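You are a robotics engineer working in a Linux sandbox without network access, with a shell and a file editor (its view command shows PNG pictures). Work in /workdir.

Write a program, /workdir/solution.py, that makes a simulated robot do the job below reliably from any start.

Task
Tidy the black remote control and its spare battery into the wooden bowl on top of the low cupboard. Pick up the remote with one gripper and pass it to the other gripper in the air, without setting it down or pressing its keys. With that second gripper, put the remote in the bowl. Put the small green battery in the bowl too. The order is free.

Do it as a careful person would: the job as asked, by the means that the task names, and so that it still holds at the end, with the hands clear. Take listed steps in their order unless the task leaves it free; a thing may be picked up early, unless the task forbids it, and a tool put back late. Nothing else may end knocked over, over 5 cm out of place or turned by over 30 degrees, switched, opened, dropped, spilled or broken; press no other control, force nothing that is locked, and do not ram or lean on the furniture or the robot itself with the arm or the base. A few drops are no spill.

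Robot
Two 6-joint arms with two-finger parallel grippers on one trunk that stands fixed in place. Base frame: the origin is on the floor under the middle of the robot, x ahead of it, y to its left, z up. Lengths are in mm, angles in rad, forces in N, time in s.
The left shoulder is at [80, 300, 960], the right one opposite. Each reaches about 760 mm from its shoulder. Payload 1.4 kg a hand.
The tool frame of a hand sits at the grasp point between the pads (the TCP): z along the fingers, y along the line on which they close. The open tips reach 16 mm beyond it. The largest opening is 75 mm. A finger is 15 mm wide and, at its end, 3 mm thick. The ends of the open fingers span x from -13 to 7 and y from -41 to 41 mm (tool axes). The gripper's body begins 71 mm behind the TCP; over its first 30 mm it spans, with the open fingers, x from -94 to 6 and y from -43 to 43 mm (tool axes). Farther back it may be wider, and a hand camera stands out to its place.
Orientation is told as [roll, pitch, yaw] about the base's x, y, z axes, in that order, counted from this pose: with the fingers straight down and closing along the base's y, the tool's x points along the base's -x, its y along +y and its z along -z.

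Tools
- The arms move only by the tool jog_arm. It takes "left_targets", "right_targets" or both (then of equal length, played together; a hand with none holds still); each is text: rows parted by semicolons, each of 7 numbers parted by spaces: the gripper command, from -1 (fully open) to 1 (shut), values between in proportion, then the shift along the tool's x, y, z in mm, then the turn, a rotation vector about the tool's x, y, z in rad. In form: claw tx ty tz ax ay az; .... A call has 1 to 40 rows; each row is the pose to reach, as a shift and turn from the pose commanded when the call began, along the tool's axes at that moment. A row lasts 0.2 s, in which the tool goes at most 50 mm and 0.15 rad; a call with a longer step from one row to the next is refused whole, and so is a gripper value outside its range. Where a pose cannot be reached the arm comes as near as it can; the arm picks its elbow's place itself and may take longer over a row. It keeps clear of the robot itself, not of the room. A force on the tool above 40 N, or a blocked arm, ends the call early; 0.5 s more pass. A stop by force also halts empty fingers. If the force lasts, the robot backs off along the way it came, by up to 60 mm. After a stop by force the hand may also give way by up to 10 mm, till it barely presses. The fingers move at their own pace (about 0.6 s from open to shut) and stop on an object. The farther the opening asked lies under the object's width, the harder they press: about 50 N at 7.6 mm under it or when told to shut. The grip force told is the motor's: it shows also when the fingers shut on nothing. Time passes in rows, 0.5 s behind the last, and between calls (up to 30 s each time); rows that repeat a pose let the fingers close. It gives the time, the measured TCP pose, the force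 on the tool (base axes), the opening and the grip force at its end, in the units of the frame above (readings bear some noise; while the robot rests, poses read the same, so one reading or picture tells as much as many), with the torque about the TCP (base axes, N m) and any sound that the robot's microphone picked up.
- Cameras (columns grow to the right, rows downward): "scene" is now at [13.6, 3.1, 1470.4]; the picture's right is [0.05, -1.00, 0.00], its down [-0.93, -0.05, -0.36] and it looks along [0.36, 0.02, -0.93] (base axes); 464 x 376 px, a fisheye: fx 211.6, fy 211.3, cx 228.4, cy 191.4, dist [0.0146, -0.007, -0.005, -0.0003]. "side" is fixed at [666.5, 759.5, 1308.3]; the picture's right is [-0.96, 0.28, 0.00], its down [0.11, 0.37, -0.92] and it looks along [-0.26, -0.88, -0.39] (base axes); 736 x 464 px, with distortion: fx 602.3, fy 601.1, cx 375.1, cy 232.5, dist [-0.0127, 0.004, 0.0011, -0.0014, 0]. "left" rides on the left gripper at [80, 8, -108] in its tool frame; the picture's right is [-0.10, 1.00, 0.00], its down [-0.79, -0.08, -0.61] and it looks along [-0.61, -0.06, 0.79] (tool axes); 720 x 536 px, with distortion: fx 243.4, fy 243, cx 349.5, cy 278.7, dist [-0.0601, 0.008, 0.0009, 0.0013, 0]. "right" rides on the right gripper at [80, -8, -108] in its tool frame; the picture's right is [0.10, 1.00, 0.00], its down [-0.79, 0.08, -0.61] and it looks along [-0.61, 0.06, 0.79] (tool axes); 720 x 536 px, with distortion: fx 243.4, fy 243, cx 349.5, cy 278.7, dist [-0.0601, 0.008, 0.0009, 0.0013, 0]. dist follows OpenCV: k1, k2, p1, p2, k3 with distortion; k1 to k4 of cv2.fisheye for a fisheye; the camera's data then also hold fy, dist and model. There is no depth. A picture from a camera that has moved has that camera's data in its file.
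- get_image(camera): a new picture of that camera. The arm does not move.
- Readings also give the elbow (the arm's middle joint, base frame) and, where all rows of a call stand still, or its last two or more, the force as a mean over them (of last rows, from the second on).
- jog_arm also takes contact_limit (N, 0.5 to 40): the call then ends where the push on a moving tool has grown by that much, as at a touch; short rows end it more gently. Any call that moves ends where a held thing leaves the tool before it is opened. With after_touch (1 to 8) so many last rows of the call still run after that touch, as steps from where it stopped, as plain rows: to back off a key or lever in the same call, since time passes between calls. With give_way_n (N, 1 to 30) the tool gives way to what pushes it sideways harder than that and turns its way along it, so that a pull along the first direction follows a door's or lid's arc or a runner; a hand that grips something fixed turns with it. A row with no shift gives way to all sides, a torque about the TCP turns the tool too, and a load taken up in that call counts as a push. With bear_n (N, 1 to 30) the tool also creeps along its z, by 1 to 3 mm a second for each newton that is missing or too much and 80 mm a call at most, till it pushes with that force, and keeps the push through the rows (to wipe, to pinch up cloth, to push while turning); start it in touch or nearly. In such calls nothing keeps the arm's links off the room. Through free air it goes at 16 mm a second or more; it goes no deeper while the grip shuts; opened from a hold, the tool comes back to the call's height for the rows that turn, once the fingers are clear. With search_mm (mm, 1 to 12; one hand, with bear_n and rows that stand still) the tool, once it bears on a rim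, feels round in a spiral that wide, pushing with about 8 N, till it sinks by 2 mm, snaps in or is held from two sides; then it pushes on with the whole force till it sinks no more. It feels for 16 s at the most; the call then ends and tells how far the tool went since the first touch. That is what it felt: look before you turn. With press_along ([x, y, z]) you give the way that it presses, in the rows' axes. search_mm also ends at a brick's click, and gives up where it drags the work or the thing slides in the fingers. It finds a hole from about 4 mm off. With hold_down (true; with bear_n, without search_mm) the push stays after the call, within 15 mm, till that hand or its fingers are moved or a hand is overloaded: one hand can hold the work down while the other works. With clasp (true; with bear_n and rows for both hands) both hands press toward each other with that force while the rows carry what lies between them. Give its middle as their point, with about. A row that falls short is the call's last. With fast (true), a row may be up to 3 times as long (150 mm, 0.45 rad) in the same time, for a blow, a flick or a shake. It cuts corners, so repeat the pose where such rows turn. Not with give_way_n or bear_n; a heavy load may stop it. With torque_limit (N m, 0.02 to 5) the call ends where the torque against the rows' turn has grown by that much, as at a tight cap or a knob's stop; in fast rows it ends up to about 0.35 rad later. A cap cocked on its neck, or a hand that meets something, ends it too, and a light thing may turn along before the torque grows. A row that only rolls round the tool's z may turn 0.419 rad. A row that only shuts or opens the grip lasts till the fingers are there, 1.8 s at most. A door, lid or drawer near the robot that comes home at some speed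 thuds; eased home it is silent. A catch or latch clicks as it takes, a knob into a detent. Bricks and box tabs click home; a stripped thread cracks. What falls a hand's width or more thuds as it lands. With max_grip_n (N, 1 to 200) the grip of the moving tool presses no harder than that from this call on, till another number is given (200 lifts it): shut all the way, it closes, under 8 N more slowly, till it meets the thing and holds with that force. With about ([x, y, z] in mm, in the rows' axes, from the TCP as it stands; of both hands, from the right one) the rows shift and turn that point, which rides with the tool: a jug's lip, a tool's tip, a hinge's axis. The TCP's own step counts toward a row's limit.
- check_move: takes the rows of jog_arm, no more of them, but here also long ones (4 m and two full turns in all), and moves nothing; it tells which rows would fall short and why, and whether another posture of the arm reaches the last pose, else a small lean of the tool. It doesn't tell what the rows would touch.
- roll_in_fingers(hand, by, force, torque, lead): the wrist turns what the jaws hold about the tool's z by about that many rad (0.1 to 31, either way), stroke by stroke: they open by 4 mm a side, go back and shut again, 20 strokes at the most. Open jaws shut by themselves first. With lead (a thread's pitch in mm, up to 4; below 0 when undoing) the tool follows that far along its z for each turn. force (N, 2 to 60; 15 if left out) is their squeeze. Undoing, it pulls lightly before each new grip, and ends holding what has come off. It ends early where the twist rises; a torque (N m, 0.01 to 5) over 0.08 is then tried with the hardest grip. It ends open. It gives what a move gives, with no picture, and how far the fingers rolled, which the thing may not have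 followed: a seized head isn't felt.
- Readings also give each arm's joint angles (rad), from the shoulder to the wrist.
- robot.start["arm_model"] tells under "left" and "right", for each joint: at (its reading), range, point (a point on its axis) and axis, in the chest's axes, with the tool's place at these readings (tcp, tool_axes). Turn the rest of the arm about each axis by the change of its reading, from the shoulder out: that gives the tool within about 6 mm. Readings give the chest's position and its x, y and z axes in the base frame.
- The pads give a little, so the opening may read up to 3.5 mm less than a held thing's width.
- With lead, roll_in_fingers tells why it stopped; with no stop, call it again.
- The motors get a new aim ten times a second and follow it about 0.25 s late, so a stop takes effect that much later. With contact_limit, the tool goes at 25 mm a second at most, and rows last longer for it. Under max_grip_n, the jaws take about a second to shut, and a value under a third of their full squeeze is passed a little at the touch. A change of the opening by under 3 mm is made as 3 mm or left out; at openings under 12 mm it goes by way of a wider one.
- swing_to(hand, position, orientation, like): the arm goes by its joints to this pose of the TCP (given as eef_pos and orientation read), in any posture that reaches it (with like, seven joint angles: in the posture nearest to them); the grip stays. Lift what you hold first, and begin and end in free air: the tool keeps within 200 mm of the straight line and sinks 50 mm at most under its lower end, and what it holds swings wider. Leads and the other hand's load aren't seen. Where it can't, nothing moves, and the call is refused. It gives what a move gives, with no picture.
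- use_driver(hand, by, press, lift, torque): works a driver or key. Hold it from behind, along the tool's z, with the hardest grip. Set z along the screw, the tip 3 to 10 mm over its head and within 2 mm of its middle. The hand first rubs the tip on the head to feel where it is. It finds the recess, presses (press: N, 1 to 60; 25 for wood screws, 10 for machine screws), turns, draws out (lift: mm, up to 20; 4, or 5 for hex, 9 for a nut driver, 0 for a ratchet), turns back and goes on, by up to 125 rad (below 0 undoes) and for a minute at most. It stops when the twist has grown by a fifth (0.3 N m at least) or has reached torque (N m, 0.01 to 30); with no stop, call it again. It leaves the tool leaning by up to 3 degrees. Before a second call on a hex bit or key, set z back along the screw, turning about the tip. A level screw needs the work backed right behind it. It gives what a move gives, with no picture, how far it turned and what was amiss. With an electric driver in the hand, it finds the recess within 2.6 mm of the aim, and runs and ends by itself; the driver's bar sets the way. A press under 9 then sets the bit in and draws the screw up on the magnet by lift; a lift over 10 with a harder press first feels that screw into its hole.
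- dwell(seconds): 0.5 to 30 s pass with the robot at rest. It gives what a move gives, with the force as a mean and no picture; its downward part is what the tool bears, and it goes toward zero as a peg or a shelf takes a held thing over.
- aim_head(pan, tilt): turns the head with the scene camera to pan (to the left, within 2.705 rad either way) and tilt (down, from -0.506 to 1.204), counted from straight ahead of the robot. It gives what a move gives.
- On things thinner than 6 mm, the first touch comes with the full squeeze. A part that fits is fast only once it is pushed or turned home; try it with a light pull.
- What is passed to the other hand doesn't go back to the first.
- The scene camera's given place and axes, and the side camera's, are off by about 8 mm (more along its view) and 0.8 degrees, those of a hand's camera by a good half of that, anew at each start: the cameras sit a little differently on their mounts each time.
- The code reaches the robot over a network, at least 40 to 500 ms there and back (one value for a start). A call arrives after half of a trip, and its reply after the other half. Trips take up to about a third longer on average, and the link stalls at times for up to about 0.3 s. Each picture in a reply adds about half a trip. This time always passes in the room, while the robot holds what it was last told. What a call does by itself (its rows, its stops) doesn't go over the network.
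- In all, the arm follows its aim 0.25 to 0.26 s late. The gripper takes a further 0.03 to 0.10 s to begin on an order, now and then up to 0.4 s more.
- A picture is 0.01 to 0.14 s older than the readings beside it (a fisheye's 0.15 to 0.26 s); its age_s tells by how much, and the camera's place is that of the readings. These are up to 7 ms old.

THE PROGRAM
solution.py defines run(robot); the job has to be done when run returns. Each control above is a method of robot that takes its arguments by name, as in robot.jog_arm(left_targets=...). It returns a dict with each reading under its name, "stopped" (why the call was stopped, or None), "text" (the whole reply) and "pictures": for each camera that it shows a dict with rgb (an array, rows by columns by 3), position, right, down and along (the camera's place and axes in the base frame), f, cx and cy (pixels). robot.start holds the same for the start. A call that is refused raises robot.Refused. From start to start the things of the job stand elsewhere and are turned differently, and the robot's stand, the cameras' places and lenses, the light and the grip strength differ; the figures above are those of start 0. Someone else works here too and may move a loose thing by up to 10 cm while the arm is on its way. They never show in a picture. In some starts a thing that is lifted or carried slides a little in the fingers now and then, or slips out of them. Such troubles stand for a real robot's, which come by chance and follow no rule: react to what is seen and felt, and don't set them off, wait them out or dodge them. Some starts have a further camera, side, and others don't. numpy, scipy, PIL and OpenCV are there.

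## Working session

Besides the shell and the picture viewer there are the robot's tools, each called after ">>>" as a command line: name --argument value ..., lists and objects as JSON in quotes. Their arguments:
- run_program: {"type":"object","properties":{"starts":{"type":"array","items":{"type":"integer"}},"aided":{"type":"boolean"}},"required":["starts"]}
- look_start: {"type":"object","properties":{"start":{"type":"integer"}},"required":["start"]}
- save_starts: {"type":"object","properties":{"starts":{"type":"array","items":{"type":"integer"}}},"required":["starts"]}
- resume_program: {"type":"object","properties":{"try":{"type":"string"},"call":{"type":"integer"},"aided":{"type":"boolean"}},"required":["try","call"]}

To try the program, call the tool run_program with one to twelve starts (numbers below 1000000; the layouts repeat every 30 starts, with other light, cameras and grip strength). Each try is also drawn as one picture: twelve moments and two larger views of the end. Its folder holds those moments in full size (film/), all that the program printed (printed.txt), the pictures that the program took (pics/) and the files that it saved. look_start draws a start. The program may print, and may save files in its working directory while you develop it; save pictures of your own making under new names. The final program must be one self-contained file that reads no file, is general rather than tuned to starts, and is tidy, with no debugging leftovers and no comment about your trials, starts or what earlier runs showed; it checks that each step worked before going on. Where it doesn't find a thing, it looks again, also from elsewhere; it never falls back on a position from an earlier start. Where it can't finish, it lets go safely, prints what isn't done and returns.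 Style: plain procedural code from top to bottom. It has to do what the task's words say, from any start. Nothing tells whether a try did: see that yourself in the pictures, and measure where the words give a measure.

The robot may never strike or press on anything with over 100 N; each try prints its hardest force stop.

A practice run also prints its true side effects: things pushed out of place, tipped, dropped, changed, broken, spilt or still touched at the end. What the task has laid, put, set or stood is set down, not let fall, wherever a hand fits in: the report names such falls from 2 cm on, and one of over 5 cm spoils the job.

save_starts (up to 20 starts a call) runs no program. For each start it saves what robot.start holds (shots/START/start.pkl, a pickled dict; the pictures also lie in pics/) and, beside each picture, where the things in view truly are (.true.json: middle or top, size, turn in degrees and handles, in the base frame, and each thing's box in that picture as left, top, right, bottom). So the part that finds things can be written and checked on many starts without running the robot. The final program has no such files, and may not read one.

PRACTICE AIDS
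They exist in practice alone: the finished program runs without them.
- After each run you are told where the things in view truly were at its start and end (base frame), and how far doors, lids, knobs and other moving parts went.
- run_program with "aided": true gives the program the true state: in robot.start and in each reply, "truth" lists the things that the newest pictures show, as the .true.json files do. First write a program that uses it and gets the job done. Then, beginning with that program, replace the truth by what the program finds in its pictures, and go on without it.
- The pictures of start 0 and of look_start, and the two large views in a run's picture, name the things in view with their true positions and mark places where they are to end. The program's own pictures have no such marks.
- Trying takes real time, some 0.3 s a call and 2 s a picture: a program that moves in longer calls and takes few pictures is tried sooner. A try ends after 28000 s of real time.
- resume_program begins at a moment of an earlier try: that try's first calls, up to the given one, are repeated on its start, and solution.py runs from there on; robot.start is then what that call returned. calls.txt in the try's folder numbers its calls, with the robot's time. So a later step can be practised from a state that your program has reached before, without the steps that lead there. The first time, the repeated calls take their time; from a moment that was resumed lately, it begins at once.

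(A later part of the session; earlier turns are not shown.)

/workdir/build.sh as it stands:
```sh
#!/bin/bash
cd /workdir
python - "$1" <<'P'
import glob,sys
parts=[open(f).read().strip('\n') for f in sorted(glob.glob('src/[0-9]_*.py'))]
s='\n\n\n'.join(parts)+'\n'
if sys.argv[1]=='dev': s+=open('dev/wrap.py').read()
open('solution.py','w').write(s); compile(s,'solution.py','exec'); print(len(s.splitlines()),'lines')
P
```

```bash
cd /workdir; cat src/3_vision.py
```

```text
# ---------------------------------------------------------------- seeing

def stated_camera(picture):
    return pose_of(picture["position"], np.array([picture["right"], picture["down"], picture["along"]]).T)


def pixels(picture, points):
    """Where points in the camera's axes show in its picture, and whether they do."""
    x, y, z = np.moveaxis(points, -1, 0)
    k, off_axis = picture["dist"], np.hypot(x, y) + 1e-9
    angle = np.arctan2(off_axis, z)
    if picture["model"] == "fisheye":
        scale = angle * (1 + sum(k[i] * angle ** (2 * i + 2) for i in range(4))) / off_axis
        u, v = x * scale, y * scale
    else:
        depth = np.maximum(z, 0.35 * off_axis)
        x, y = x / depth, y / depth
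        r2 = x * x + y * y
        scale = 1 + k[0] * r2 + k[1] * r2 ** 2 + k[4] * r2 ** 3
        u = x * scale + 2 * k[2] * x * y + k[3] * (r2 + 2 * x * x)
        v = y * scale + k[2] * (r2 + 2 * y * y) + 2 * k[3] * x * y
    u, v = u * picture["f"] + picture["cx"], v * picture["fy"] + picture["cy"]
    rows, columns = picture["rgb"].shape[:2]
    return np.stack([u, v], axis=-1), (angle < 66 * DEG) & (u > 2) & (v > 2) & (u < columns - 3) & (v < rows - 3)


def sample(image, at):
    return map_coordinates(image, [at[..., 1], at[..., 0]], order=1, mode="nearest")


def channels(picture):
    return cv2.split(cv2.GaussianBlur(picture["rgb"].astype(np.float32), (0, 0), 0.7))


def brightness(picture):
    return cv2.GaussianBlur(np.sqrt(picture["rgb"][..., 0].astype(np.float32)), (0, 0), 0.7)


def warmth(picture):
    """High on wood, whether lit or shaded, and low on the battery's green and white."""
    red, green, blue = channels(picture)
    over_blue, over_green = (red - blue) / (red + blue + 20), (red - green) / (red + green + 20)
    return 10 * np.clip(np.minimum(over_blue, 0.2 + 2 * over_green), 0.03, 0.4)


def yellowness(picture):
    """High on wood, even on the dark bowl, and low on the remote, even where that gleams."""
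    _, green, blue = channels(picture)
    return 1.6 * np.sqrt(np.maximum(green - blue, 0) + 4)


def woodiness(picture):
    """High on the top's light wood, and low on the remote."""
    return (brightness(picture) + yellowness(picture)) / 2


def paleness(picture):
    """Low on the bowl's dark wood, and high on whatever is brighter or greyer."""
    return np.maximum(brightness(picture), 15.2 - 1.6 * warmth(picture))


def nudged(pose, change):
    return pose @ pose_of(change[:3], turn(*change[3:]))


def fit_outline(picture, field, hidden, pose, outline, spread, trials):
    """Fit a body's pose in the camera's axes so that its outline lies on steps up in the field.

    outline(pose) gives points on the outline, and beside each a point just outside the body.
    spread is how far each of the six coordinates is expected to be off; trials are changes
    to try first. Gives the pose and the share of the visible outline that was found.
    """
    def drawn(at, points, beside):
        edge, shown = pixels(picture, placed(at, points))
        return edge, unit(pixels(picture, placed(at, beside))[0] - edge + 1e-9), shown & (sample(hidden, edge) < 0.5)

    def contrast(change):
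        edge, normal, shown = drawn(nudged(pose, change), *first)
        step = np.clip(sample(field, edge + 3 * normal) - sample(field, edge - 3 * normal), -1, 2.5)
        return np.where(shown, step, 0.8).mean() - 0.01 * np.sum((change / spread) ** 2)

    first = outline(pose)
    change = max(trials, key=contrast)
    for reach in (7, 5, 3, 2):
        points, beside = outline(nudged(pose, change))
        edge, normal, shown = drawn(nudged(pose, change), points, beside)
        if shown.sum() < 12:
            return pose, 0.0
        offsets = np.arange(-reach - 1, reach + 1.1, 0.5)
        across = edge[:, None] + offsets[:, None] * normal[:, None]
        profile = sample(field, across)
        steps = (profile[:, 4:] - profile[:, :-4]) * (sample(hidden, across[:, 2:-2]) < 0.5)
        peak = np.maximum(steps - 0.7 * steps.max(axis=1, keepdims=True), 0) + 1e-9
        target = edge + normal * (peak @ offsets[2:-2] / peak.sum(axis=1))[:, None]
        weight = shown * np.clip(steps.max(axis=1) / 1.2, 0, 1)

        def misses(change):
            return np.sum((pixels(picture, placed(nudged(pose, change), points))[0] - target) * normal, axis=1)

        change = least_squares(lambda c: np.r_[weight * misses(c) / 1.2, c / spread], change,
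                               x_scale=spread, loss="soft_l1").x
    matched = (weight > 0.4) & (np.abs(misses(change)) < 1.6)
    return nudged(pose, change), matched.sum() / max(shown.sum(), 0.45 * len(shown))


def shifts(xs, ys, zs=(0,), yaws=(0,), pitches=(0,)):
    """A grid of changes to a pose, from shifts in mm and turns in degrees."""
    return [np.array([x, y, z, 0, pitch * DEG, yaw * DEG])
            for x, y, z, yaw, pitch in product(xs, ys, zs, yaws, pitches)]


def finger_outline(_):
    """The edges of the open fingers that their own camera shows, for fit_outline."""
    points, beside = [], []
    for side in (-1, 1):
        tip, kink, shoulder = np.array([(8.0, 39.2, 12.3), (8.3, 43.7, -14.4), (8.5, 58.5, -50)]) * [1, side, 1]
        back = np.array([(-6.4, 36.7, 10), (-35.5, 38.2, -23)]) * [1, side, 1]
        for a, b, count, away in ((tip, kink, 6, side), (kink, shoulder, 10, side), (*back, 10, -side)):
            along = a + np.linspace(0.1, 0.9, count)[:, None] * (b - a)
            points += list(along)
            beside += list(along + [0, 0.5 * away, 0])
        points += [tip - [0, 0.8 * side, 0]] * 2
        beside += [tip - [0, 0.8 * side, -0.5]] * 2
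    return np.array(points), np.array(beside)


def thing_outline(name):
    """A function that gives the thing's outline as seen from a camera, for fit_outline."""
    corners = CORNERS[name]

    def outline(pose):
        eye = inverse(pose)[:3, 3]
        ahead = unit(corners.mean(axis=0) - eye)
        sideways = np.linalg.svd(ahead[None])[2][1:]
        flat = (corners - eye) @ sideways.T / np.maximum((corners - eye) @ ahead, 1)[:, None]
        loop = corners[ConvexHull(flat).vertices]
        loop = np.vstack([loop, loop[:1]])
        seen_length = np.linalg.norm(np.diff(unit(loop - eye), axis=0), axis=1)
        stations = np.r_[0, np.cumsum(seen_length)]
        at = (np.arange(100) + 0.5) / 100 * stations[-1]
        points = np.array([np.interp(at, stations, coordinate) for coordinate in loop.T]).T
        normal = unit(np.cross(np.diff(loop, axis=0)[np.searchsorted(stations, at) - 1], points - eye))
        return points, points - 0.5 * normal * np.sign(normal @ ahead)[:, None]

    return outline


def calibrate(rig, hand, picture):
    """Find how the hand's camera sits on its mount from its picture of the open fingers."""
    grid = np.arange(-12, 12.1, 2)
    tool, found = fit_outline(picture, brightness(picture), np.zeros(picture["rgb"].shape[:2]),
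                              inverse(stated_camera(picture)) @ read_tool(rig, hand), finger_outline,
                              np.array([6, 6, 6, 0.3 * DEG, 0.3 * DEG, 0.3 * DEG]), shifts(grid, grid, grid))
    if found > rig.mount_quality[hand]:
        rig.mount[hand], rig.mount_quality[hand] = inverse(tool), found


def look(rig, camera):
    """A new picture with its camera's pose, and a mask of what the hands cover in it."""
    picture = rig.robot.get_image(camera=camera)["pictures"][camera]
    if camera in HANDS and rig.mount_quality[camera] < 0.85 and read_gap(rig, camera) > OPEN - 1:
        calibrate(rig, camera, picture)
    pose = read_tool(rig, camera) @ rig.mount[camera] if camera in HANDS else stated_camera(picture)
    view = SimpleNamespace(picture=picture, pose=pose, hidden=np.zeros(picture["rgb"].shape[:2], np.float32))
    for hand in HANDS:
        for part in hand_parts(read_gap(rig, hand)) + ([] if hand == camera else CAMERA_PARTS):
            hide(view, placed(read_tool(rig, hand), part), 4 if hand == camera else 6)
    return view


def hide(view, corners, margin):
    """Mask a convex body in a view, with a margin in pixels."""
    at, shown = pixels(view.picture, placed(inverse(view.pose), corners))
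    if shown.any():
        hull = cv2.convexHull(at.round().astype(np.int32))
        cv2.fillConvexPoly(view.hidden, hull, 1)
        cv2.polylines(view.hidden, [hull], True, 1, 2 * margin)


def top_view(view, height, cell):
    """The picture laid on a level plane: each cell's place, and what kind of surface shows there."""
    x, y = np.meshgrid(np.arange(*AREA[:2], cell), np.arange(*AREA[2:], cell), indexing="ij")
    places = np.stack([x, y, np.full_like(x, height)], axis=-1)
    at, shown = pixels(view.picture, placed(inverse(view.pose), places))
    shown &= (sample(view.hidden, at) < 0.5) & (unit(places - view.pose[:3, 3])[..., 2] < -0.2)
    rgb = cv2.GaussianBlur(view.picture["rgb"].astype(np.float32), (0, 0), 0.6)
    colours = np.array([sample(rgb[..., channel], at) + 8 for channel in range(3)])
    red, green, blue = colours
    orange = shown & (red > 1.3 * blue) & (green > 0.62 * red) & (green < 0.95 * red) & (green > 1.1 * blue)
    wood = np.percentile(colours[:, orange], 70, axis=1) if orange.sum() > 100 else np.array([180.0, 140.0, 90.0])
    red, green, blue = colours / wood[:, None, None]
    dark = shown & (red < 0.55) & (green < 0.55)
    black = dark & (blue > 1.4 * red)
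    beside_black = cv2.dilate(black.astype(np.uint8), stencil(cell, 30, 30, None).astype(np.uint8))
    return SimpleNamespace(
        places=places, shown=shown, cell=cell,
        wood=orange & (red > 0.7),
        bowl=orange & (red < 0.72),
        remote=dark & (beside_black > 0),
        battery=shown & (green > 1.25 * red) & (blue < 1.25 * green) & (green > 0.25))


def stencil(cell, length, width, yaw):
    """A mask for a rectangle at that yaw, or for a disc if there is no yaw."""
    half = int(np.hypot(length, width) / 2 / cell) + 1
    x, y = np.mgrid[-half:half + 1, -half:half + 1] * cell
    if yaw is None:
        return (np.hypot(x, y) <= length / 2).astype(np.float32)
    along, across = x * np.cos(yaw) + y * np.sin(yaw), y * np.cos(yaw) - x * np.sin(yaw)
    return ((np.abs(along) <= length / 2) & (np.abs(across) <= width / 2)).astype(np.float32)


def spot(view, name, standing, near):
    """A rough pose of the thing where it rests on the top, near a place if that is given; or None."""
    flat = top_view(view, TOP + WIDTH[name] / 2 if standing else REST_Z[name], 2.0 if name == "battery" else 4.0)
    match = getattr(flat, name).astype(np.float32)
    length, width, border = {"remote": (180, 24, 70) if standing else (180, 48, 50),
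                             "battery": (34, 14, 40), "bowl": (215, 215, 130)}[name]
    layers = np.dstack([match, flat.shown, (flat.wood | flat.bowl if name == "battery" else flat.wood)])
    allowed = near is None or np.linalg.norm(flat.places[..., :2] - near[:2], axis=-1) <= 160
    best = (0.63 if near is None and name == "remote" else 0.45, None)
    for yaw in [None] if name == "bowl" else np.arange(0, 180, 10) * DEG:
        inner, outer = (stencil(flat.cell, length + extra, width + extra, yaw) for extra in (0, border))
        core, whole = (cv2.filter2D(layers, -1, mask, borderType=cv2.BORDER_CONSTANT) for mask in (inner, outer))
        rim = whole - core
        filled_in = core[..., 0] / np.maximum(core[..., 1], 0.55 * inner.sum())
        around = rim / np.maximum(rim[..., 1:2], 0.4 * (outer.sum() - inner.sum()))
        score = allowed * (filled_in * np.minimum(1, 0.3 + 1.2 * around[..., 2]) - 0.8 * around[..., 0])
        cell = np.unravel_index(score.argmax(), score.shape)
        if score[cell] > best[0]:
            best = (score[cell], pose_of(flat.places[cell], turn(z=yaw or 0.0) @ turn(x=standing * np.pi / 2)))
    return best[1]


def measure(view, name, field, guess, spread, trials):
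    """The thing's pose fitted to its outline, and the share of the outline that was found."""
    spread = np.array(spread, float) * [1, 1, 1, DEG, DEG, DEG]
    pose, found = fit_outline(view.picture, field(view.picture), view.hidden, inverse(view.pose) @ guess,
                              thing_outline(name), spread, trials)
    return view.pose @ pose, found


def fit_resting(view, name, standing, before, by_hand):
    """Like measure, for a thing that lies on the top or stands on its edge. A hand's camera may be out of level."""
    height, lean = (2, 3) if by_hand else (1, 0.1)
    along, across, swings = range(-16, 17, 4), range(-8, 9, 2), range(-6, 7, 3)
    field, spread, trials = {
        ("remote", False): (woodiness, (25, 25, height, lean, lean, 10), shifts(along, across, yaws=swings)),
        ("remote", True): (woodiness, (25, height, 25, lean, 10, lean), shifts(along, (0,), across, pitches=swings)),
        ("battery", False): (warmth, (20, 20, 0.7, 0.1, 0.1, 15),
                             shifts(range(-12, 13, 3), range(-4, 5, 1), yaws=range(-8, 9, 4))),
        ("bowl", False): (paleness, (30, 30, height, lean, lean, 0.1),
                          shifts(range(-24, 25, 3), range(-24, 25, 3), range(-12, 13, 6) if by_hand else (0,))),
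    }[name, standing]
    guesses = [spot(view, name, standing, None if before is None else before[:3, 3]), before]
    fits = [measure(view, name, field, guess, spread, trials) for guess in guesses
            if guess is not None and on_edge(guess) == standing]
    fits = [(pose, found) for pose, found in fits if abs(pose[2, 1 if standing else 2]) > np.cos(18 * DEG)]
    return max(fits, key=lambda fit: fit[1], default=(None, 0.0))


def locate(view, name, before=None, by_hand=False):
    """The pose of a thing that rests on the top, or None. A remote that has fallen may stand on its edge."""
    standing = before is not None and on_edge(before)
    pose, found = fit_resting(view, name, standing, before, by_hand)
    if name == "remote" and found < 0.85:
        otherwise, better = fit_resting(view, name, not standing, before, by_hand)
        if better > max(found + 0.15, 0.8):
            pose, found = otherwise, better
    if found < (0.4 if name == "bowl" else 0.7 if before is None else 0.62):
        return None
    alike = [pose @ pose_of(rotation=turn(*half_turn)) for half_turn in np.pi * np.eye(4, 3)]
    return pose if before is None else min(alike, key=lambda each: apart(each, before)[1])


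def keys_outwards(view, remote):
    """A standing remote's pose with its z on the side of the keys: the near side if the red key shows there."""
    turned_over = remote @ pose_of(rotation=turn(x=np.pi))
    near, far = sorted((remote, turned_over), key=lambda pose: -placed(inverse(pose), view.pose[:3, 3])[2])
    at, _ = pixels(view.picture, placed(inverse(view.pose) @ near, box(range(-78, 79, 3), (-4, 0, 4), (10,))))
    red, green, _ = channels(view.picture)
    return near if sample(red - 2 * green, at).max() > 15 else far
```

```bash
cd /workdir; cat src/4_plan.py
```

```text
# ---------------------------------------------------------------- planning

def lack(value, wanted):
    """A cost for falling short of what is wanted."""
    return max(wanted - value, 0.0) ** 2


def cheapest(cost, starts, steps):
    """The parameters of the lowest cost, searched from the most promising starts."""
    starts = sorted((np.array(start, float) for start in starts), key=cost)[:3]
    fits = [minimize(cost, start, method="Nelder-Mead",
                     options={"initial_simplex": np.vstack([start, start + np.diag(steps)]), "maxfev": 400})
            for start in starts]
    return min(fits, key=lambda fit: fit.fun).x


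def from_bowl(rig, pose):
    """The level offset of a pose from the bowl's middle."""
    return (pose[:3, 3] - rig.seen["bowl"][:3, 3]) * [1, 1, 0]


def hover(tool, distance):
    """The pose from which the hand comes in: partly back along its fingers, partly up."""
    return shifted(tool, distance * unit(np.array([0, 0, 1.0]) - tool[:3, 2]))


def grip_on(name, along, yaw, tilt, roll=0):
    """The tool's pose in a thing's axes, that far behind its middle, the tips level with its underside."""
    heading = turn(z=yaw * DEG)[:, 0]
    axes = attitude(yaw * DEG, tilt * DEG, roll * DEG)
    position = -along * heading - axes @ PINCH
    position[2] = -HEIGHT[name] / 2 - (box((-3, 8), (-WIDTH[name] / 2, WIDTH[name] / 2), (15,)) @ axes[2]).min()
    return pose_of(position, axes)


def grip_options(name, to_pass):
    """Ways to take a lying thing, each with its cost. A remote to be passed is taken close to one end."""
    if name == "battery":
        angles = product((0, 180), range(-30, 31, 15), range(-15, 46, 10), range(-24, 25, 6))
        return [(grip_on(name, 0, side + skew, tilt, roll), (skew / 18) ** 2 + (tilt / 35) ** 2 + (roll / 16) ** 2)
                for side, skew, tilt, roll in angles]
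    along, tilts, best = (68, (34, 38, 42, 46), 37) if to_pass else (53, (5, 15, 25, 35), 22)
    return [(grip_on(name, along, side, tilt, roll), ((tilt - best) / 10) ** 2 + (roll / 5) ** 2)
            for side, tilt, roll in product((0, 180), tilts, (-9, -5, 0, 5, 9))]


def opening_for(name, grip):
    """How far the fingers open to come down round a thing; less if they lean sideways."""
    along, _, up = np.abs(grip[:3, 1])
    return OPEN if name == "remote" else WIDTH[name] + 30 * along + max(26 - 30 * up, 13)


def squared_up(grip):
    """A thing's pose in the tool's axes once the shut fingers have turned it square to them."""
    in_hand = inverse(grip)
    along = unit(in_hand[:3, 0] * [1, 0, 1])
    across = np.array([0, np.sign(in_hand[1, 1]), 0])
    return pose_of(in_hand[:3, 3], np.column_stack([along, across, np.cross(along, across)]))


def sight(rig, hand, tool, name):
    """By how much the lines from the hand's camera to a lying thing's ends pass the bowl."""
    ends = placed(rig.seen[name], box((-LENGTH[name] / 2, LENGTH[name] / 2), (0,), (0,)))
    lines = np.linspace(ends, (tool @ rig.mount[hand])[:3, 3], 30)
    return bowl_clearance(lines.reshape(-1, 3), rig.seen["bowl"][:3, 3])


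def overhead(hand, place, swing=0):
    """A high pose from which the hand's camera shows a place and what stands round it."""
    yaw = bearing(hand, place) + swing * DEG
    x, y, _ = place - 70 * turn(z=yaw)[:, 0]
    return raised(hand, pose_of([x, y, 1000], attitude(yaw, 10 * DEG)), 0)


def plan_overview(rig, hand, name, place):
    """A pose over a place from which the bowl does not hide the thing; another one after each setback."""
    tools = [overhead(hand, place, swing) for swing in (0, 35, -35, 70, -70, 100, -100)]
    sights = [sight(rig, hand, tool, name) for tool in tools]
    clear = [tool for tool, passes in zip(tools, sights) if passes >= min(max(sights), 20)]
    return clear[rig.setbacks % len(clear)]


def plan_grip(rig, hand, name):
    """The cost of the best grip that is in reach, in sight and clear of the other things; and that grip or None."""
    best = (np.inf, None)
    for grip, cost in sorted(grip_options(name, hand == GIVER), key=lambda option: option[1]):
        tool = rig.seen[name] @ grip
        if cost >= best[0]:
            break
        reach = min(spare_reach(hand, tool), spare_reach(hand, hover(tool, HOVER_FAR)) + 4)
        if reach < 5:
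            continue
        cloud = hand_cloud(5 * round(opening_for(name, grip) / 5))
        room = min(clear_of_things(rig, placed(hover(tool, distance), cloud), name)
                   for distance in (0, HOVER_NEAR, HOVER_FAR))
        view = min(sight(rig, hand, hover(tool, distance), name) for distance in (HOVER_NEAR, HOVER_HIGH))
        cost += lack(reach, 25) / 80 + lack(room, 35) / 100 + lack(view, 20) / 60
        if room > 19 and view > 0 and cost < best[0]:
            best = (cost, grip)
    return best


def plan_in_bowl(rig, hand, name):
    """The tool's pose for laying what it holds in the bowl, or None; and the height left to fall."""
    middle, grip = rig.seen["bowl"][:3, 3], inverse(rig.in_hand[hand])
    cloud = hand_cloud(5 * round(read_gap(rig, hand) / 5) + RELEASE)
    tips, rest = cloud[cloud[:, 2] > -8], cloud[cloud[:, 2] <= -8]

    def tool_for(x, y, z, yaw, slope, roll):
        return pose_of(middle + [x, y, z], turn(z=yaw * DEG) @ turn(y=slope * DEG) @ turn(x=roll * DEG)) @ grip

    def margins(tool):
        load = placed(tool @ rig.in_hand[hand], BOUNDS[name])
        return SimpleNamespace(
            reach=min(spare_reach(hand, tool), spare_reach(hand, shifted(tool, [0, 0, 55]))),
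            rest=bowl_clearance(placed(tool, rest), middle, True),
            tips=bowl_clearance(placed(tool, tips), middle, True),
            ends=bowl_clearance(load.reshape(2, 4, 3), middle, True),
            top=load[:, 2].max() - middle[2])

    def cost(values):
        x, y, z, _, slope, roll = values
        margin = margins(tool_for(*values))
        common = (lack(margin.reach, 20) / 15 + lack(margin.rest, 18) / 10 + lack(margin.tips, 2)
                  + lack(min(margin.ends), 0) + 8 * lack(min(margin.reach, margin.rest), 7))
        if name == "battery":
            return common + ((z - depth) / 5) ** 2 + (x * x + y * y) / 400 + (slope / 25) ** 2 + (roll / 25) ** 2
        return (common + np.sum(margin.ends ** 2) + (x * x + y * y) / 60 + lack(-margin.top, 12) / 10
                + (slope / 10) ** 2 + (roll / 5) ** 2)

    depth, leans = IN_BOWL_Z[name], (-30, -15, 0, 15, 30) if name == "battery" else (0,)
    starts = [(0, 0, depth + 4, yaw, slope, roll) for yaw, slope, roll in product(range(0, 360, 20), leans, leans)]
    tool = tool_for(*cheapest(cost, starts, (12, 12, 5, 20, 8, 8)))
    margin = margins(tool)
    fall = (tool @ rig.in_hand[hand])[2, 3] - middle[2] - depth
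    return (tool, fall) if margin.reach > 3 and margin.rest > 3 and fall < 45 else (None, np.inf)


def taking_grip(rig, remote):
    """The second hand's grip on the end of the remote that the first hand leaves free."""
    given = inverse(remote) @ read_tool(rig, GIVER)
    return shifted(grip_on("remote", 53, 180 * (given[0, 3] < 0), 25), [0, 0, -6])


def plan_meeting(rig):
    """The remote's pose for the pass: low, over the bare top, and in easy reach of both hands."""
    given = inverse(rig.in_hand[GIVER])
    taken = taking_grip(rig, read_tool(rig, GIVER) @ rig.in_hand[GIVER])
    cloud = np.vstack([placed(given, hand_cloud(OPEN)), placed(taken, hand_cloud(OPEN)), BODY["remote"]])
    nearest = min(rig.seen["bowl"][0, 3] - 45, WELL_ON_TOP[0, 0] + 10)

    def remote_at(x, y, z, yaw):
        return pose_of([x, y, z], turn(z=yaw * DEG))

    def cost(values):
        remote = remote_at(*values)
        reach = min(spare_reach(hand, hover(remote @ grip, distance))
                    for hand, grip in ((GIVER, given), (TAKER, taken)) for distance in (0, HOVER_FAR))
        body, points = placed(remote, BODY["remote"]), placed(remote, cloud)
        beside_bowl = np.linalg.norm((body - rig.seen["bowl"][:3, 3])[:, :2], axis=1).min() - BOWL_OUTSIDE[-1, 0]
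        return (lack(reach, 30) / 20 + lack(clear_of_things(rig, points), 65) / 30
                + lack(beside_bowl, 35) / 60 + lack(body[:, 0].min(), nearest) / 60
                + lack(points[:, 2].min(), TOP + 55) / 20 + ((values[2] - TOP - 70) / 40) ** 2)

    starts = product((470,), range(-180, 181, 60), (TOP + 80,), range(0, 360, 30))
    return remote_at(*cheapest(cost, starts, (20, 30, 20, 15)))


def plan_set_down(rig, hand):
    """The tool's pose for laying its load on the top, in both hands' reach and pointing away from the edge."""
    name, grip = rig.held[hand], inverse(rig.in_hand[hand])

    def load_at(x, y, yaw):
        return pose_of([x, y, REST_Z[name]], turn(z=yaw * DEG))

    def cost(values):
        load = load_at(*values)
        fetched = load @ grip_on(name, 0, 180 * (load[0, 0] < 0), 20)
        reach = min(spare_reach(hand, hover(load @ grip, HOVER_FAR)), spare_reach(hand, load @ grip),
                    spare_reach(other(hand), hover(fetched, HOVER_FAR)))
        points = [placed(load, BODY[name]), placed(load @ grip, hand_cloud(OPEN)), placed(fetched, hand_cloud(OPEN))]
        return (lack(reach, 25) / 20 + lack(clear_of_things(rig, np.vstack(points)), 40) / 30
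                + lack(values[0], 490) / 150 + 20 * load[1, 0] ** 2)

    return load_at(*cheapest(cost, product((480,), range(-120, 121, 40), range(0, 360, 30)), (20, 30, 20))) @ grip


def plan_sweep(rig, hand, name):
    """How the shut fingers can push a thing into the open and into reach, well away from the top's edges.

    A remote that stands on its edge is toppled instead: the tips bear on its upper edge and draw that away
    from the side of the keys. Gives the cost and, in the thing's axes, the tool's first and last pose or None.
    """
    pose, cloud = rig.seen[name], hand_cloud(0)
    standing, off_middle = on_edge(pose), np.zeros(3)
    if name == "remote" and not standing:
        off_middle[0] = 58 * np.sign(placed(inverse(pose), SHOULDER[hand])[0])
    start = placed(pose, off_middle) + [0, 0, WIDTH[name] / 2 if standing else 3 - HEIGHT[name] / 2]
    low, high = np.minimum(WELL_ON_TOP[0], start[:2]), np.maximum(WELL_ON_TOP[1], start[:2])

    def sweep_for(heading, length, yaw, lean, spin):
        way, axes = turn(z=heading * DEG)[:, 0], attitude(yaw * DEG, lean * DEG) @ turn(z=spin * DEG)
        own_way = way @ pose[:3, :3] + 1e-6
        to_edge = np.min((BOUNDS[name].max(axis=0) + off_middle * np.sign(own_way)) / np.abs(own_way))
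        behind = 0 if standing else to_edge + 12 + HEIGHT[name] * abs(lean) / 60
        first = pose_of(start - behind * way - axes @ [2, 0, 15], axes)
        last = shifted(first, (behind + length - to_edge) * way + [0, 0, -12 if standing else 2])
        return SimpleNamespace(
            first=first, last=last, goal=start + length * way, own_way=own_way,
            reach=min(spare_reach(hand, tool) for tool in (hover(first, HOVER_NEAR), first, last)),
            room=clear_of_things(rig, np.vstack([placed(tool, cloud) for tool in np.linspace(first, last, 4)]), name),
            above=placed(first, cloud[cloud[:, 2] < -50])[:, 2].min() - TOP)

    def cost(values):
        _, length, _, lean, spin = values
        sweep = sweep_for(*values)
        goal = sweep.goal[:2]
        return (lack(np.linalg.norm(goal - rig.seen["bowl"][:2, 3]), 180) / 150
                + lack(500, np.linalg.norm(goal - SHOULDER[hand][:2])) / 600
                + np.sum((goal - np.clip(goal, low, high)) ** 2) + lack(length, 45) + lack(100 - 55 * standing, length)
                + lack(sweep.reach, 18) / 10 + lack(sweep.room, 25) / 10 + lack(sweep.above, 20) / 4
                + lack(sight(rig, hand, hover(sweep.first, HOVER_NEAR), name), 12) / 10
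                + standing * (600 * sweep.own_way[0] ** 2 + 80 * (1 + sweep.own_way[2]))
                + (lean / 30) ** 2 + (spin / 80) ** 2)

    yaws = bearing(hand, start) / DEG + np.array([-70, -35, 0, 35, 70])
    starts = product(range(0, 360, 20), (45 if standing else 70,), yaws, (25, 45), (-60, 0, 60))
    values = cheapest(cost, starts, (20, 20, 20, 8, 25))
    sweep = sweep_for(*values)
    if min(sweep.reach, sweep.room - 4, sweep.above - 6) < 3:
        return np.inf, None, None
    return cost(values), inverse(pose) @ sweep.first, inverse(pose) @ sweep.last
```

```bash
cd /workdir; cat src/5_task.py; cat dev/wrap.py
```

```text
# ---------------------------------------------------------------- finding

def holder(rig, name):
    return next((hand for hand in HANDS if rig.held[hand] == name), None)


def near_bowl(rig, name):
    return bool(np.linalg.norm(from_bowl(rig, rig.seen[name])) < 320)


def follow(rig, hand, name, and_bowl=False):
    """Measure a resting thing anew with the hand's camera, and the bowl too if asked for and in view.

    Tells whether they are about where they were. A small difference comes from the arm's
    readings, and so carries the other things along.
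    """
    view = look(rig, hand)
    if rig.held[hand]:
        hide(view, placed(read_tool(rig, hand) @ rig.in_hand[hand], CORNERS[rig.held[hand]]), 8)
    poses = {each: locate(view, each, rig.seen[each], by_hand=True) for each in [name] + ["bowl"] * and_bowl}
    if poses[name] is None:
        raise Setback(f"the {name} is not where it was")
    poses = {each: pose for each, pose in poses.items() if pose is not None}
    steady = all(np.all(np.less(apart(pose, rig.seen[each]), (40, 20 * DEG))) for each, pose in poses.items())
    drift = steady * (poses[name] - rig.seen[name])[:3, 3] * [1, 1, 0]
    rig.seen = {each: shifted(pose, drift) for each, pose in rig.seen.items()} | poses
    return steady


def take_view(rig, hand, tool):
    """Bring an empty hand to a pose for looking, with the other hand out of the way."""
    park(rig, other(hand))
    set_opening(rig, hand, OPEN)
    travel(rig, hand, tool)


def look_in_bowl(rig, hand, name):
    """A thing is done with once enough of its colour shows inside the bowl."""
    view = look(rig, hand)
    bowl = locate(view, "bowl", rig.seen["bowl"], by_hand=True)
    if bowl is not None:
        rig.seen["bowl"] = bowl
    middle = rig.seen["bowl"][:3, 3]
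    flat = top_view(view, middle[2] + IN_BOWL_Z[name] + HEIGHT[name] / 2, 2.0)
    inside = np.linalg.norm(flat.places[..., :2] - middle[:2], axis=-1) < (75 if name == "battery" else 100)
    share = np.sum(getattr(flat, name) & inside) * flat.cell ** 2 / (LENGTH[name] * WIDTH[name])
    if share > (0.2 if name == "battery" else 0.45):
        rig.done.add(name)


def missing(rig, names):
    return [name for name in names if name not in rig.seen and name not in rig.done and not holder(rig, name)]


def note_things(rig, camera):
    """Note where missing things stand on the top. What shows within the bowl's round is not on the top."""
    view = look(rig, camera)
    for corners in rig.ruled_out:
        hide(view, corners, 3)
    for name in missing(rig, ("bowl", *LENGTH)):
        pose = locate(view, name, by_hand=camera in HANDS)
        if pose is None or "bowl" in rig.seen and np.linalg.norm(from_bowl(rig, pose)) < 65 + LENGTH[name] / 4:
            continue
        rig.seen[name] = pose


def survey(rig, name):
    """Find the bowl and a thing: with the head camera, then in the bowl, then with the hands' cameras."""
    needed = sorted({"bowl", name})
    if not missing(rig, needed):
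        return
    for hand in HANDS:
        park(rig, hand)
    for pan, tilt in ((0.05, 0.97), (-0.3, 0.85), (0.35, 1.15)):
        rig.now = rig.robot.aim_head(pan=pan, tilt=tilt)
        rig.now = rig.robot.dwell(seconds=0.5)
        note_things(rig, "scene")
        if not missing(rig, needed):
            return
    if "bowl" in rig.seen and not rig.held["left"]:
        take_view(rig, "left", overhead("left", rig.seen["bowl"][:3, 3]))
        look_in_bowl(rig, "left", name)
    for hand, x, y in LOOKOUTS:
        if missing(rig, needed) and not rig.held[hand]:
            take_view(rig, hand, overhead(hand, np.array([x, y, TOP])))
            note_things(rig, hand)
    if "bowl" not in rig.seen:
        rig.done.clear()
    if missing(rig, needed):
        rig.ruled_out.clear()
        raise Setback("cannot find the " + " and the ".join(missing(rig, needed)))


# ---------------------------------------------------------------- handling

def gap_fits(rig, hand, name):
    return abs(read_gap(rig, hand) - WIDTH[name]) < 6


def check_grip(rig, hand):
    if not gap_fits(rig, hand, rig.held[hand]):
        raise Setback(f"the {hand} hand has lost the {rig.held[hand]}")


def touch_down(rig, hand, tool):
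    """Lower the hand to a pose on the top, the last of the way in short steps, until it bears lightly."""
    slide(rig, hand, shifted(tool, [0, 0, 10]), step=12)
    for height in (4, -2, -8):
        if rig.now[hand + "_wrist_force"][2] < TOUCH_FORCE:
            slide(rig, hand, shifted(tool, [0, 0, height]), step=5)


def pick(rig, hand, name):
    """Come down on a lying thing, aiming on the way, grip it and lift it. Breaks off if things have moved."""
    for distance in [HOVER_HIGH] * near_bowl(rig, name) + [HOVER_FAR, HOVER_NEAR]:
        grip = plan_grip(rig, hand, name)[1]
        if grip is None:
            return
        set_opening(rig, hand, opening_for(name, grip))
        tool = hover(rig.seen[name] @ grip, distance)
        travel(rig, hand, raised(hand, tool, 0) if distance == HOVER_HIGH else tool)
        if not follow(rig, hand, name, and_bowl=distance == HOVER_HIGH):
            return
    touch_down(rig, hand, rig.seen.pop(name) @ grip)
    set_opening(rig, hand, 0)
    if not gap_fits(rig, hand, name):
        raise Setback(f"the {hand} hand missed the {name}")
    rig.held[hand], rig.in_hand[hand] = name, squared_up(grip)
    slide(rig, hand, hover(read_tool(rig, hand), 50))
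    check_grip(rig, hand)


def sweep(rig, hand, name):
    """Push a thing that cannot be gripped as it rests, with the shut fingers. Breaks off if things have moved."""
    if on_edge(rig.seen[name]):
        rig.seen[name] = keys_outwards(look(rig, hand), rig.seen[name])
    _, first, last = plan_sweep(rig, hand, name)
    if first is None:
        raise Setback(f"the {name} is out of reach")
    set_opening(rig, hand, 0)
    travel(rig, hand, raised(hand, hover(rig.seen[name] @ first, HOVER_HIGH), 0))
    slide(rig, hand, hover(rig.seen[name] @ first, HOVER_NEAR))
    if follow(rig, hand, name):
        stroke = (rig.seen[name] @ (last - first))[:3, 3]
        touch_down(rig, hand, rig.seen.pop(name) @ first)
        slide(rig, hand, shifted(read_tool(rig, hand), stroke), step=5)
        slide(rig, hand, shifted(read_tool(rig, hand), -8 * unit(stroke)))
    slide(rig, hand, raised(hand, hover(read_tool(rig, hand), HOVER_FAR), 0))


def fetch(rig, hand, name):
    """Look at a thing from above, and at the bowl too if that is near; then pick it up or sweep it free."""
    near = near_bowl(rig, name)
    place = rig.seen[name][:3, 3] - 0.3 * near * from_bowl(rig, rig.seen[name])
    take_view(rig, hand, plan_overview(rig, hand, name, place))
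    try:
        if not follow(rig, hand, name, and_bowl=near):
            return
    except Setback:
        rig.ruled_out.append(placed(rig.seen[name], CORNERS[name]))
        raise
    if not on_edge(rig.seen[name]):
        rig.seen[name] = levelled(rig.seen[name])
    if not on_edge(rig.seen[name]) and plan_grip(rig, hand, name)[1] is not None:
        pick(rig, hand, name)
    else:
        sweep(rig, hand, name)


def let_go(rig, hand, rise):
    """Open just wide enough to free the load, and lift the hand off it."""
    set_opening(rig, hand, read_gap(rig, hand) + RELEASE + 2)
    rig.held[hand] = None
    lift(rig, hand, rise)


def set_down(rig, hand):
    """Lay the load on the top."""
    tool = plan_set_down(rig, hand)
    travel(rig, hand, hover(tool, HOVER_NEAR))
    check_grip(rig, hand)
    slide(rig, hand, shifted(tool, [0, 0, -2]), step=10)
    let_go(rig, hand, 60)


def measure_offered(rig, remote):
    """The pose of the remote in the first hand, where it may have sagged, as the second hand sees it."""
    view, best = look(rig, TAKER), (None, 0.4)
    trials = shifts(range(-20, 21, 5), range(-21, 22, 3), (-12, 0, 12), (-6, -3, 0, 3, 6))
    for angle in (0, 12, 24):
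        guess = drooped(read_tool(rig, GIVER), remote, angle * DEG)
        pose, found = measure(view, "remote", brightness, guess, (15, 15, 12, 4, 6, 6), trials)
        if found > best[1] + 0.1:
            best = (pose, found)
        if found > 0.85:
            break
    return best[0]


def gauge_remote(rig, hand):
    """Measure how the remote sits in the hand that holds it. Tells whether that is about as before."""
    tool, before = read_tool(rig, hand), rig.in_hand[hand]
    trials = shifts(range(-16, 17, 4), (-2, 0, 2), range(-8, 9, 4), (-2, 0, 2), (-4, 0, 4))
    pose, found = measure(look(rig, hand), "remote", yellowness, tool @ before, (7, 2, 6, 2, 7, 2), trials)
    square_to_fingers = abs(pose[:3, 1] @ tool[:3, 1]) > np.cos(6 * DEG)
    if found > 0.35 and square_to_fingers:
        rig.in_hand[hand] = inverse(tool) @ pose
    return np.all(np.less(apart(rig.in_hand[hand], before), (10, 7 * DEG)))


def pass_remote(rig):
    """Pass the remote from the first hand to the second, in the air. Breaks off if it hangs badly for that."""
    park(rig, TAKER)
    travel(rig, GIVER, plan_meeting(rig) @ inverse(rig.in_hand[GIVER]))
    check_grip(rig, GIVER)
    remote = read_tool(rig, GIVER) @ rig.in_hand[GIVER]
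    grip = taking_grip(rig, remote)
    set_opening(rig, TAKER, OPEN)
    travel(rig, TAKER, hover(remote @ grip, HOVER_FAR))
    for distance in (HOVER_NEAR, 0):
        remote = measure_offered(rig, remote)
        check_grip(rig, GIVER)
        if remote is None:
            raise Setback("the second hand does not see the remote")
        if abs(remote[2, 0]) > np.sin(9 * DEG) or clear_of_things(rig, placed(remote @ grip, hand_cloud(OPEN))) < 18:
            rig.in_hand[GIVER] = inverse(read_tool(rig, GIVER)) @ remote
            return
        slide(rig, TAKER, hover(remote @ grip, distance), step=10)
    set_opening(rig, TAKER, 0)
    if not gap_fits(rig, TAKER, "remote"):
        raise Setback("the second hand missed the remote")
    rig.held[GIVER], rig.held[TAKER], rig.passed = None, "remote", True
    rig.in_hand[TAKER] = squared_up(inverse(remote) @ read_tool(rig, TAKER))
    set_opening(rig, GIVER, OPEN)
    slide(rig, GIVER, hover(read_tool(rig, GIVER), 60))
    check_grip(rig, TAKER)
    park(rig, GIVER)


def lay_in_bowl(rig, hand, name):
    """Carry the load over the bowl, aim, lower it, let go and look. Breaks off if the bowl or the load has moved."""
    tool = plan_in_bowl(rig, hand, name)[0]
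    if tool is None:
        raise Setback("the bowl is out of reach")
    lying = shifted(tool @ rig.in_hand[hand], -rig.seen["bowl"][:3, 3])
    travel(rig, hand, lifted_clear(rig, hand, tool, REST_Z["bowl"] + 25))
    check_grip(rig, hand)
    if name == "remote" and not gauge_remote(rig, hand) or not follow(rig, hand, "bowl"):
        return
    tool = rig.seen["bowl"] @ lying @ inverse(rig.in_hand[hand])
    depth = read_tool(rig, hand)[2, 3] - tool[2, 3]
    move(rig, hand, raised(hand, tool, depth))
    check_grip(rig, hand)
    move(rig, hand, *(raised(hand, tool, depth * (1 - share)) for share in shares(depth, 0, 12)))
    check_grip(rig, hand)
    if read_tool(rig, hand)[2, 3] > tool[2, 3] + 18:
        raise Setback(f"the {name} does not go down into the bowl")
    let_go(rig, hand, depth + 20)
    set_opening(rig, hand, OPEN)
    look_in_bowl(rig, hand, name)


# ---------------------------------------------------------------- the job

def battery_step(rig):
    """The next step for the battery. If the hand that has it cannot reach into the bowl, the other takes over."""
    hand = holder(rig, "battery")
    if hand is None:
        costs = {hand: plan_grip(rig, hand, "battery")[0] + 5 * (hand == GIVER) for hand in HANDS}
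        if min(costs.values()) == np.inf:
            costs = {hand: plan_sweep(rig, hand, "battery")[0] for hand in HANDS}
        fetch(rig, min(costs, key=costs.get), "battery")
    elif hand == GIVER and plan_in_bowl(rig, hand, "battery")[1] > 13:
        set_down(rig, hand)
    else:
        lay_in_bowl(rig, hand, "battery")


def remote_step(rig):
    """The next step for the remote. Once passed, it does not go back to the first hand."""
    hand = holder(rig, "remote")
    if hand is None:
        fetch(rig, TAKER if rig.passed else GIVER, "remote")
    elif hand == GIVER:
        pass_remote(rig)
    else:
        lay_in_bowl(rig, hand, "remote")


def advance(rig, name):
    survey(rig, name)
    if name not in rig.done:
        {"battery": battery_step, "remote": remote_step}[name](rig)


def recover(rig):
    """Forget what may have moved, and bring the hands up into free air, the empty ones first."""
    rig.seen = {}
    for hand in HANDS:
        if rig.held[hand] and not gap_fits(rig, hand, rig.held[hand]):
            rig.held[hand] = None
    for hand in sorted(HANDS, key=lambda hand: bool(rig.held[hand])):
        if not rig.held[hand] and rig.opening[hand] == 0:
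            set_opening(rig, hand, read_gap(rig, hand) + RELEASE)
        lift(rig, hand, max(REST_Z["bowl"] + 70 - read_tool(rig, hand)[2, 3], 1))


def withdraw(rig):
    """Lay down whatever is still held, and take the hands away."""
    for hand in HANDS:
        if rig.held[hand]:
            attempt(rig, survey, "bowl")
            set_down(rig, hand)
        park(rig, hand)


def attempt(rig, step, *arguments):
    """Tells whether a step went through."""
    try:
        step(rig, *arguments)
    except (Setback, rig.robot.Refused) as trouble:
        print(f"Setback: {trouble}")
        return False
    return True


def start_up(robot):
    """All that the program keeps track of."""
    rig = SimpleNamespace(
        robot=robot,
        now=robot.start,                           # the latest readings
        command={},                                # each hand's commanded pose
        adrift=set(HANDS),                         # hands whose commanded pose is not known exactly
        opening=dict.fromkeys(HANDS, OPEN),        # each hand's commanded opening
        mount={},                                  # each hand camera's pose in its tool's axes
        mount_quality=dict.fromkeys(HANDS, -1.0),  # how well that pose has been measured
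        seen={},                                   # the poses of things that rest on the top
        ruled_out=[],                              # places where a close look found nothing
        held=dict.fromkeys(HANDS),                 # what each hand holds
        in_hand={},                                # its pose in the tool's axes
        passed=False,                              # whether the remote has changed hands
        done=set(),                                # things that have been seen in the bowl
        setbacks=0)                                # how many steps have failed for the current thing
    for hand in HANDS:
        rig.command[hand] = read_tool(rig, hand)
        calibrate(rig, hand, robot.start["pictures"][hand])
    return rig


def run(robot):
    rig = start_up(robot)
    attempt(rig, recover)
    for name in ("battery", "remote"):
        rig.setbacks = 0
        for _ in range(MOST_STEPS):
            if not attempt(rig, advance, name):
                rig.setbacks += 1
                attempt(rig, recover)
            if name in rig.done or rig.setbacks == MOST_SETBACKS:
                break
        for _ in range(3):
            if attempt(rig, withdraw):
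                break
            attempt(rig, recover)
    for name in LENGTH:
        print(f"The {name} is in the bowl." if name in rig.done else f"Not done: the {name} is not in the bowl.")


# ======================= development wrapper
import pickle, traceback, copy
np.set_printoptions(precision=1, suppress=True, linewidth=200)
_LOG = []
_NAMES = {'remote control': 'remote', 'rechargeable battery': 'battery', 'wooden salad bowl': 'bowl'}
_S = SimpleNamespace(n=0, truth={}, rig=None, t=0, out=[])
def _say(*a):
    _S.out.append(' '.join(str(x) for x in ('#%d' % _S.n, '%.0fs' % _S.t) + a))
def _note(r):
    for t in r.get('truth') or []:
        if t['name'] in _NAMES: _S.truth[_NAMES[t['name']]] = dict(t, n=_S.n)
        elif 'key' in t['name']: _S.truth[t['name']] = dict(t, n=_S.n)
    if 'time_s' in r: _S.t = r['time_s']
class _Rob:
    def __init__(s, r):
        s.r = r; s.start = dict(r.start); s.Refused = r.Refused; _note(r.start)
        s.start['pictures'] = {h: r.start.get('pictures', {}).get(h) or r.get_image(camera=h)['pictures'][h] for h in HANDS}
    def __getattr__(s, name):
        def call(**kw):
            try: r = getattr(s.r, name)(**kw)
            except s.r.Refused as e:
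                _S.n += 1; _say('REFUSED', name, str(e)[:200]); raise
            _S.n += 1; _note(r)
            rr = {k: v for k, v in r.items() if k not in ('pictures', 'truth')}
            _LOG.append(('call', _S.n, name, kw, rr))
            if r.get('stopped'): _say('STOPPED', r['stopped'])
            for line in r.get('text', '').splitlines():
                if any(w in line.lower() for w in ('short', 'sound', 'thud', 'click', 'itself', 'heard', 'note')): _say('TEXT', line[:300])
            return r
        return call
def _f(T): 
    y, p, r = Rotation.from_matrix(T[:3, :3]).as_euler('ZYX', degrees=True)
    return '(%.0f %.0f %.0f y%.0f p%.1f r%.1f)' % (*T[:3, 3], y, p, r)
def _t(name):
    t = _S.truth.get(name)
    return '' if not t else 'true%s %s y%s t%s' % ('' if t['n'] == _S.n else '@%d' % t['n'], [round(v) for v in t['centre']], None if t.get('yaw') is None else round(t['yaw'] + 90), t.get('tilt'))
def _state(rig): return copy.deepcopy({k: v for k, v in vars(rig).items() if k not in ('robot', 'now')} | {'now': {k: v for k, v in rig.now.items() if k not in ('pictures', 'truth', 'text')}})
def _wrap(name, after=None, before=None):
    f = globals()[name]
    def g(*a, **k):
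        if before: before(*a, **k)
        r = f(*a, **k)
        if after: after(r, *a, **k)
        return r
    globals()[name] = g
def _looked(v, rig, camera):
    v.n = _S.n
    _LOG.append(('look', _S.n, camera, {k: x if k != 'rgb' else cv2.imencode('.png', x)[1] for k, x in v.picture.items()}, v.pose, _state(rig), copy.deepcopy(_S.truth)))
def _measured(r, view, name, field, guess, spread, trials):
    _LOG.append(('measure', view.n, name, guess, r[0], r[1], np.packbits(view.hidden > 0.5)))
    _say('  measure', name, _f(r[0]), 'found %.2f' % r[1], _t(name))
def _moved(r, rig, hand, *tools, **k):
    T = read_tool(rig, hand)
    _say('    move', hand, _f(pose_of(T[:3, 3], T[:3, :3] @ attitude())), 'err', T[:3, 3] - tools[-1][:3, 3], '%.1fdeg' % (apart(T, tools[-1])[1] / DEG), 'F', np.array(rig.now[hand + '_wrist_force']), 'gap', read_gap(rig, hand))
_wrap('look', _looked); _wrap('measure', _measured); _wrap('move', _moved)
_wrap('set_opening', lambda r, rig, hand, o: _say('    open', hand, round(o), 'gap', read_gap(rig, hand), 'force', rig.now[hand + '_grasp_force'], 'z %.0f' % read_tool(rig, hand)[2, 3]))
_wrap('look_in_bowl', lambda r, rig, v, name: _say('  in_bowl', name, name in rig.done, _t(name)))
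_wrap('calibrate', lambda r, rig, hand, p: _say('  calibrate', hand, '%.2f' % rig.mount_quality[hand], rig.mount[hand][:3, 3]))
for _n in _STEPS if '_STEPS' in globals() else ('fetch', 'pick', 'withdraw', 'set_down', 'sweep', 'pass_remote', 'lay_in_bowl', 'recover', 'let_go'):
    if _n in globals(): _wrap(_n, before=lambda rig, *a, _n=_n, **k: _say(_n.upper(), *[x for x in a if isinstance(x, str)]))
_print = print
def print(*a): _say('PRINT', *a); _print(*a)
_run = run
def run(robot):
    try: _run(_Rob(robot))
    except Exception: _say('CRASH', traceback.format_exc()); _print('CRASH', traceback.format_exc()[-600:])
    finally:
        pickle.dump(_LOG, open('log.pkl', 'wb')); open('trace.txt', 'w').write('\n'.join(_S.out) + '\n')
```

```bash
cd /workdir; ./build.sh dev; awk 'length>118' src/*.py | wc -l; python -m pyflakes solution.py 2>&1 | head
```

```text
1383 lines
1
python3.13: No module named pyflakes
```

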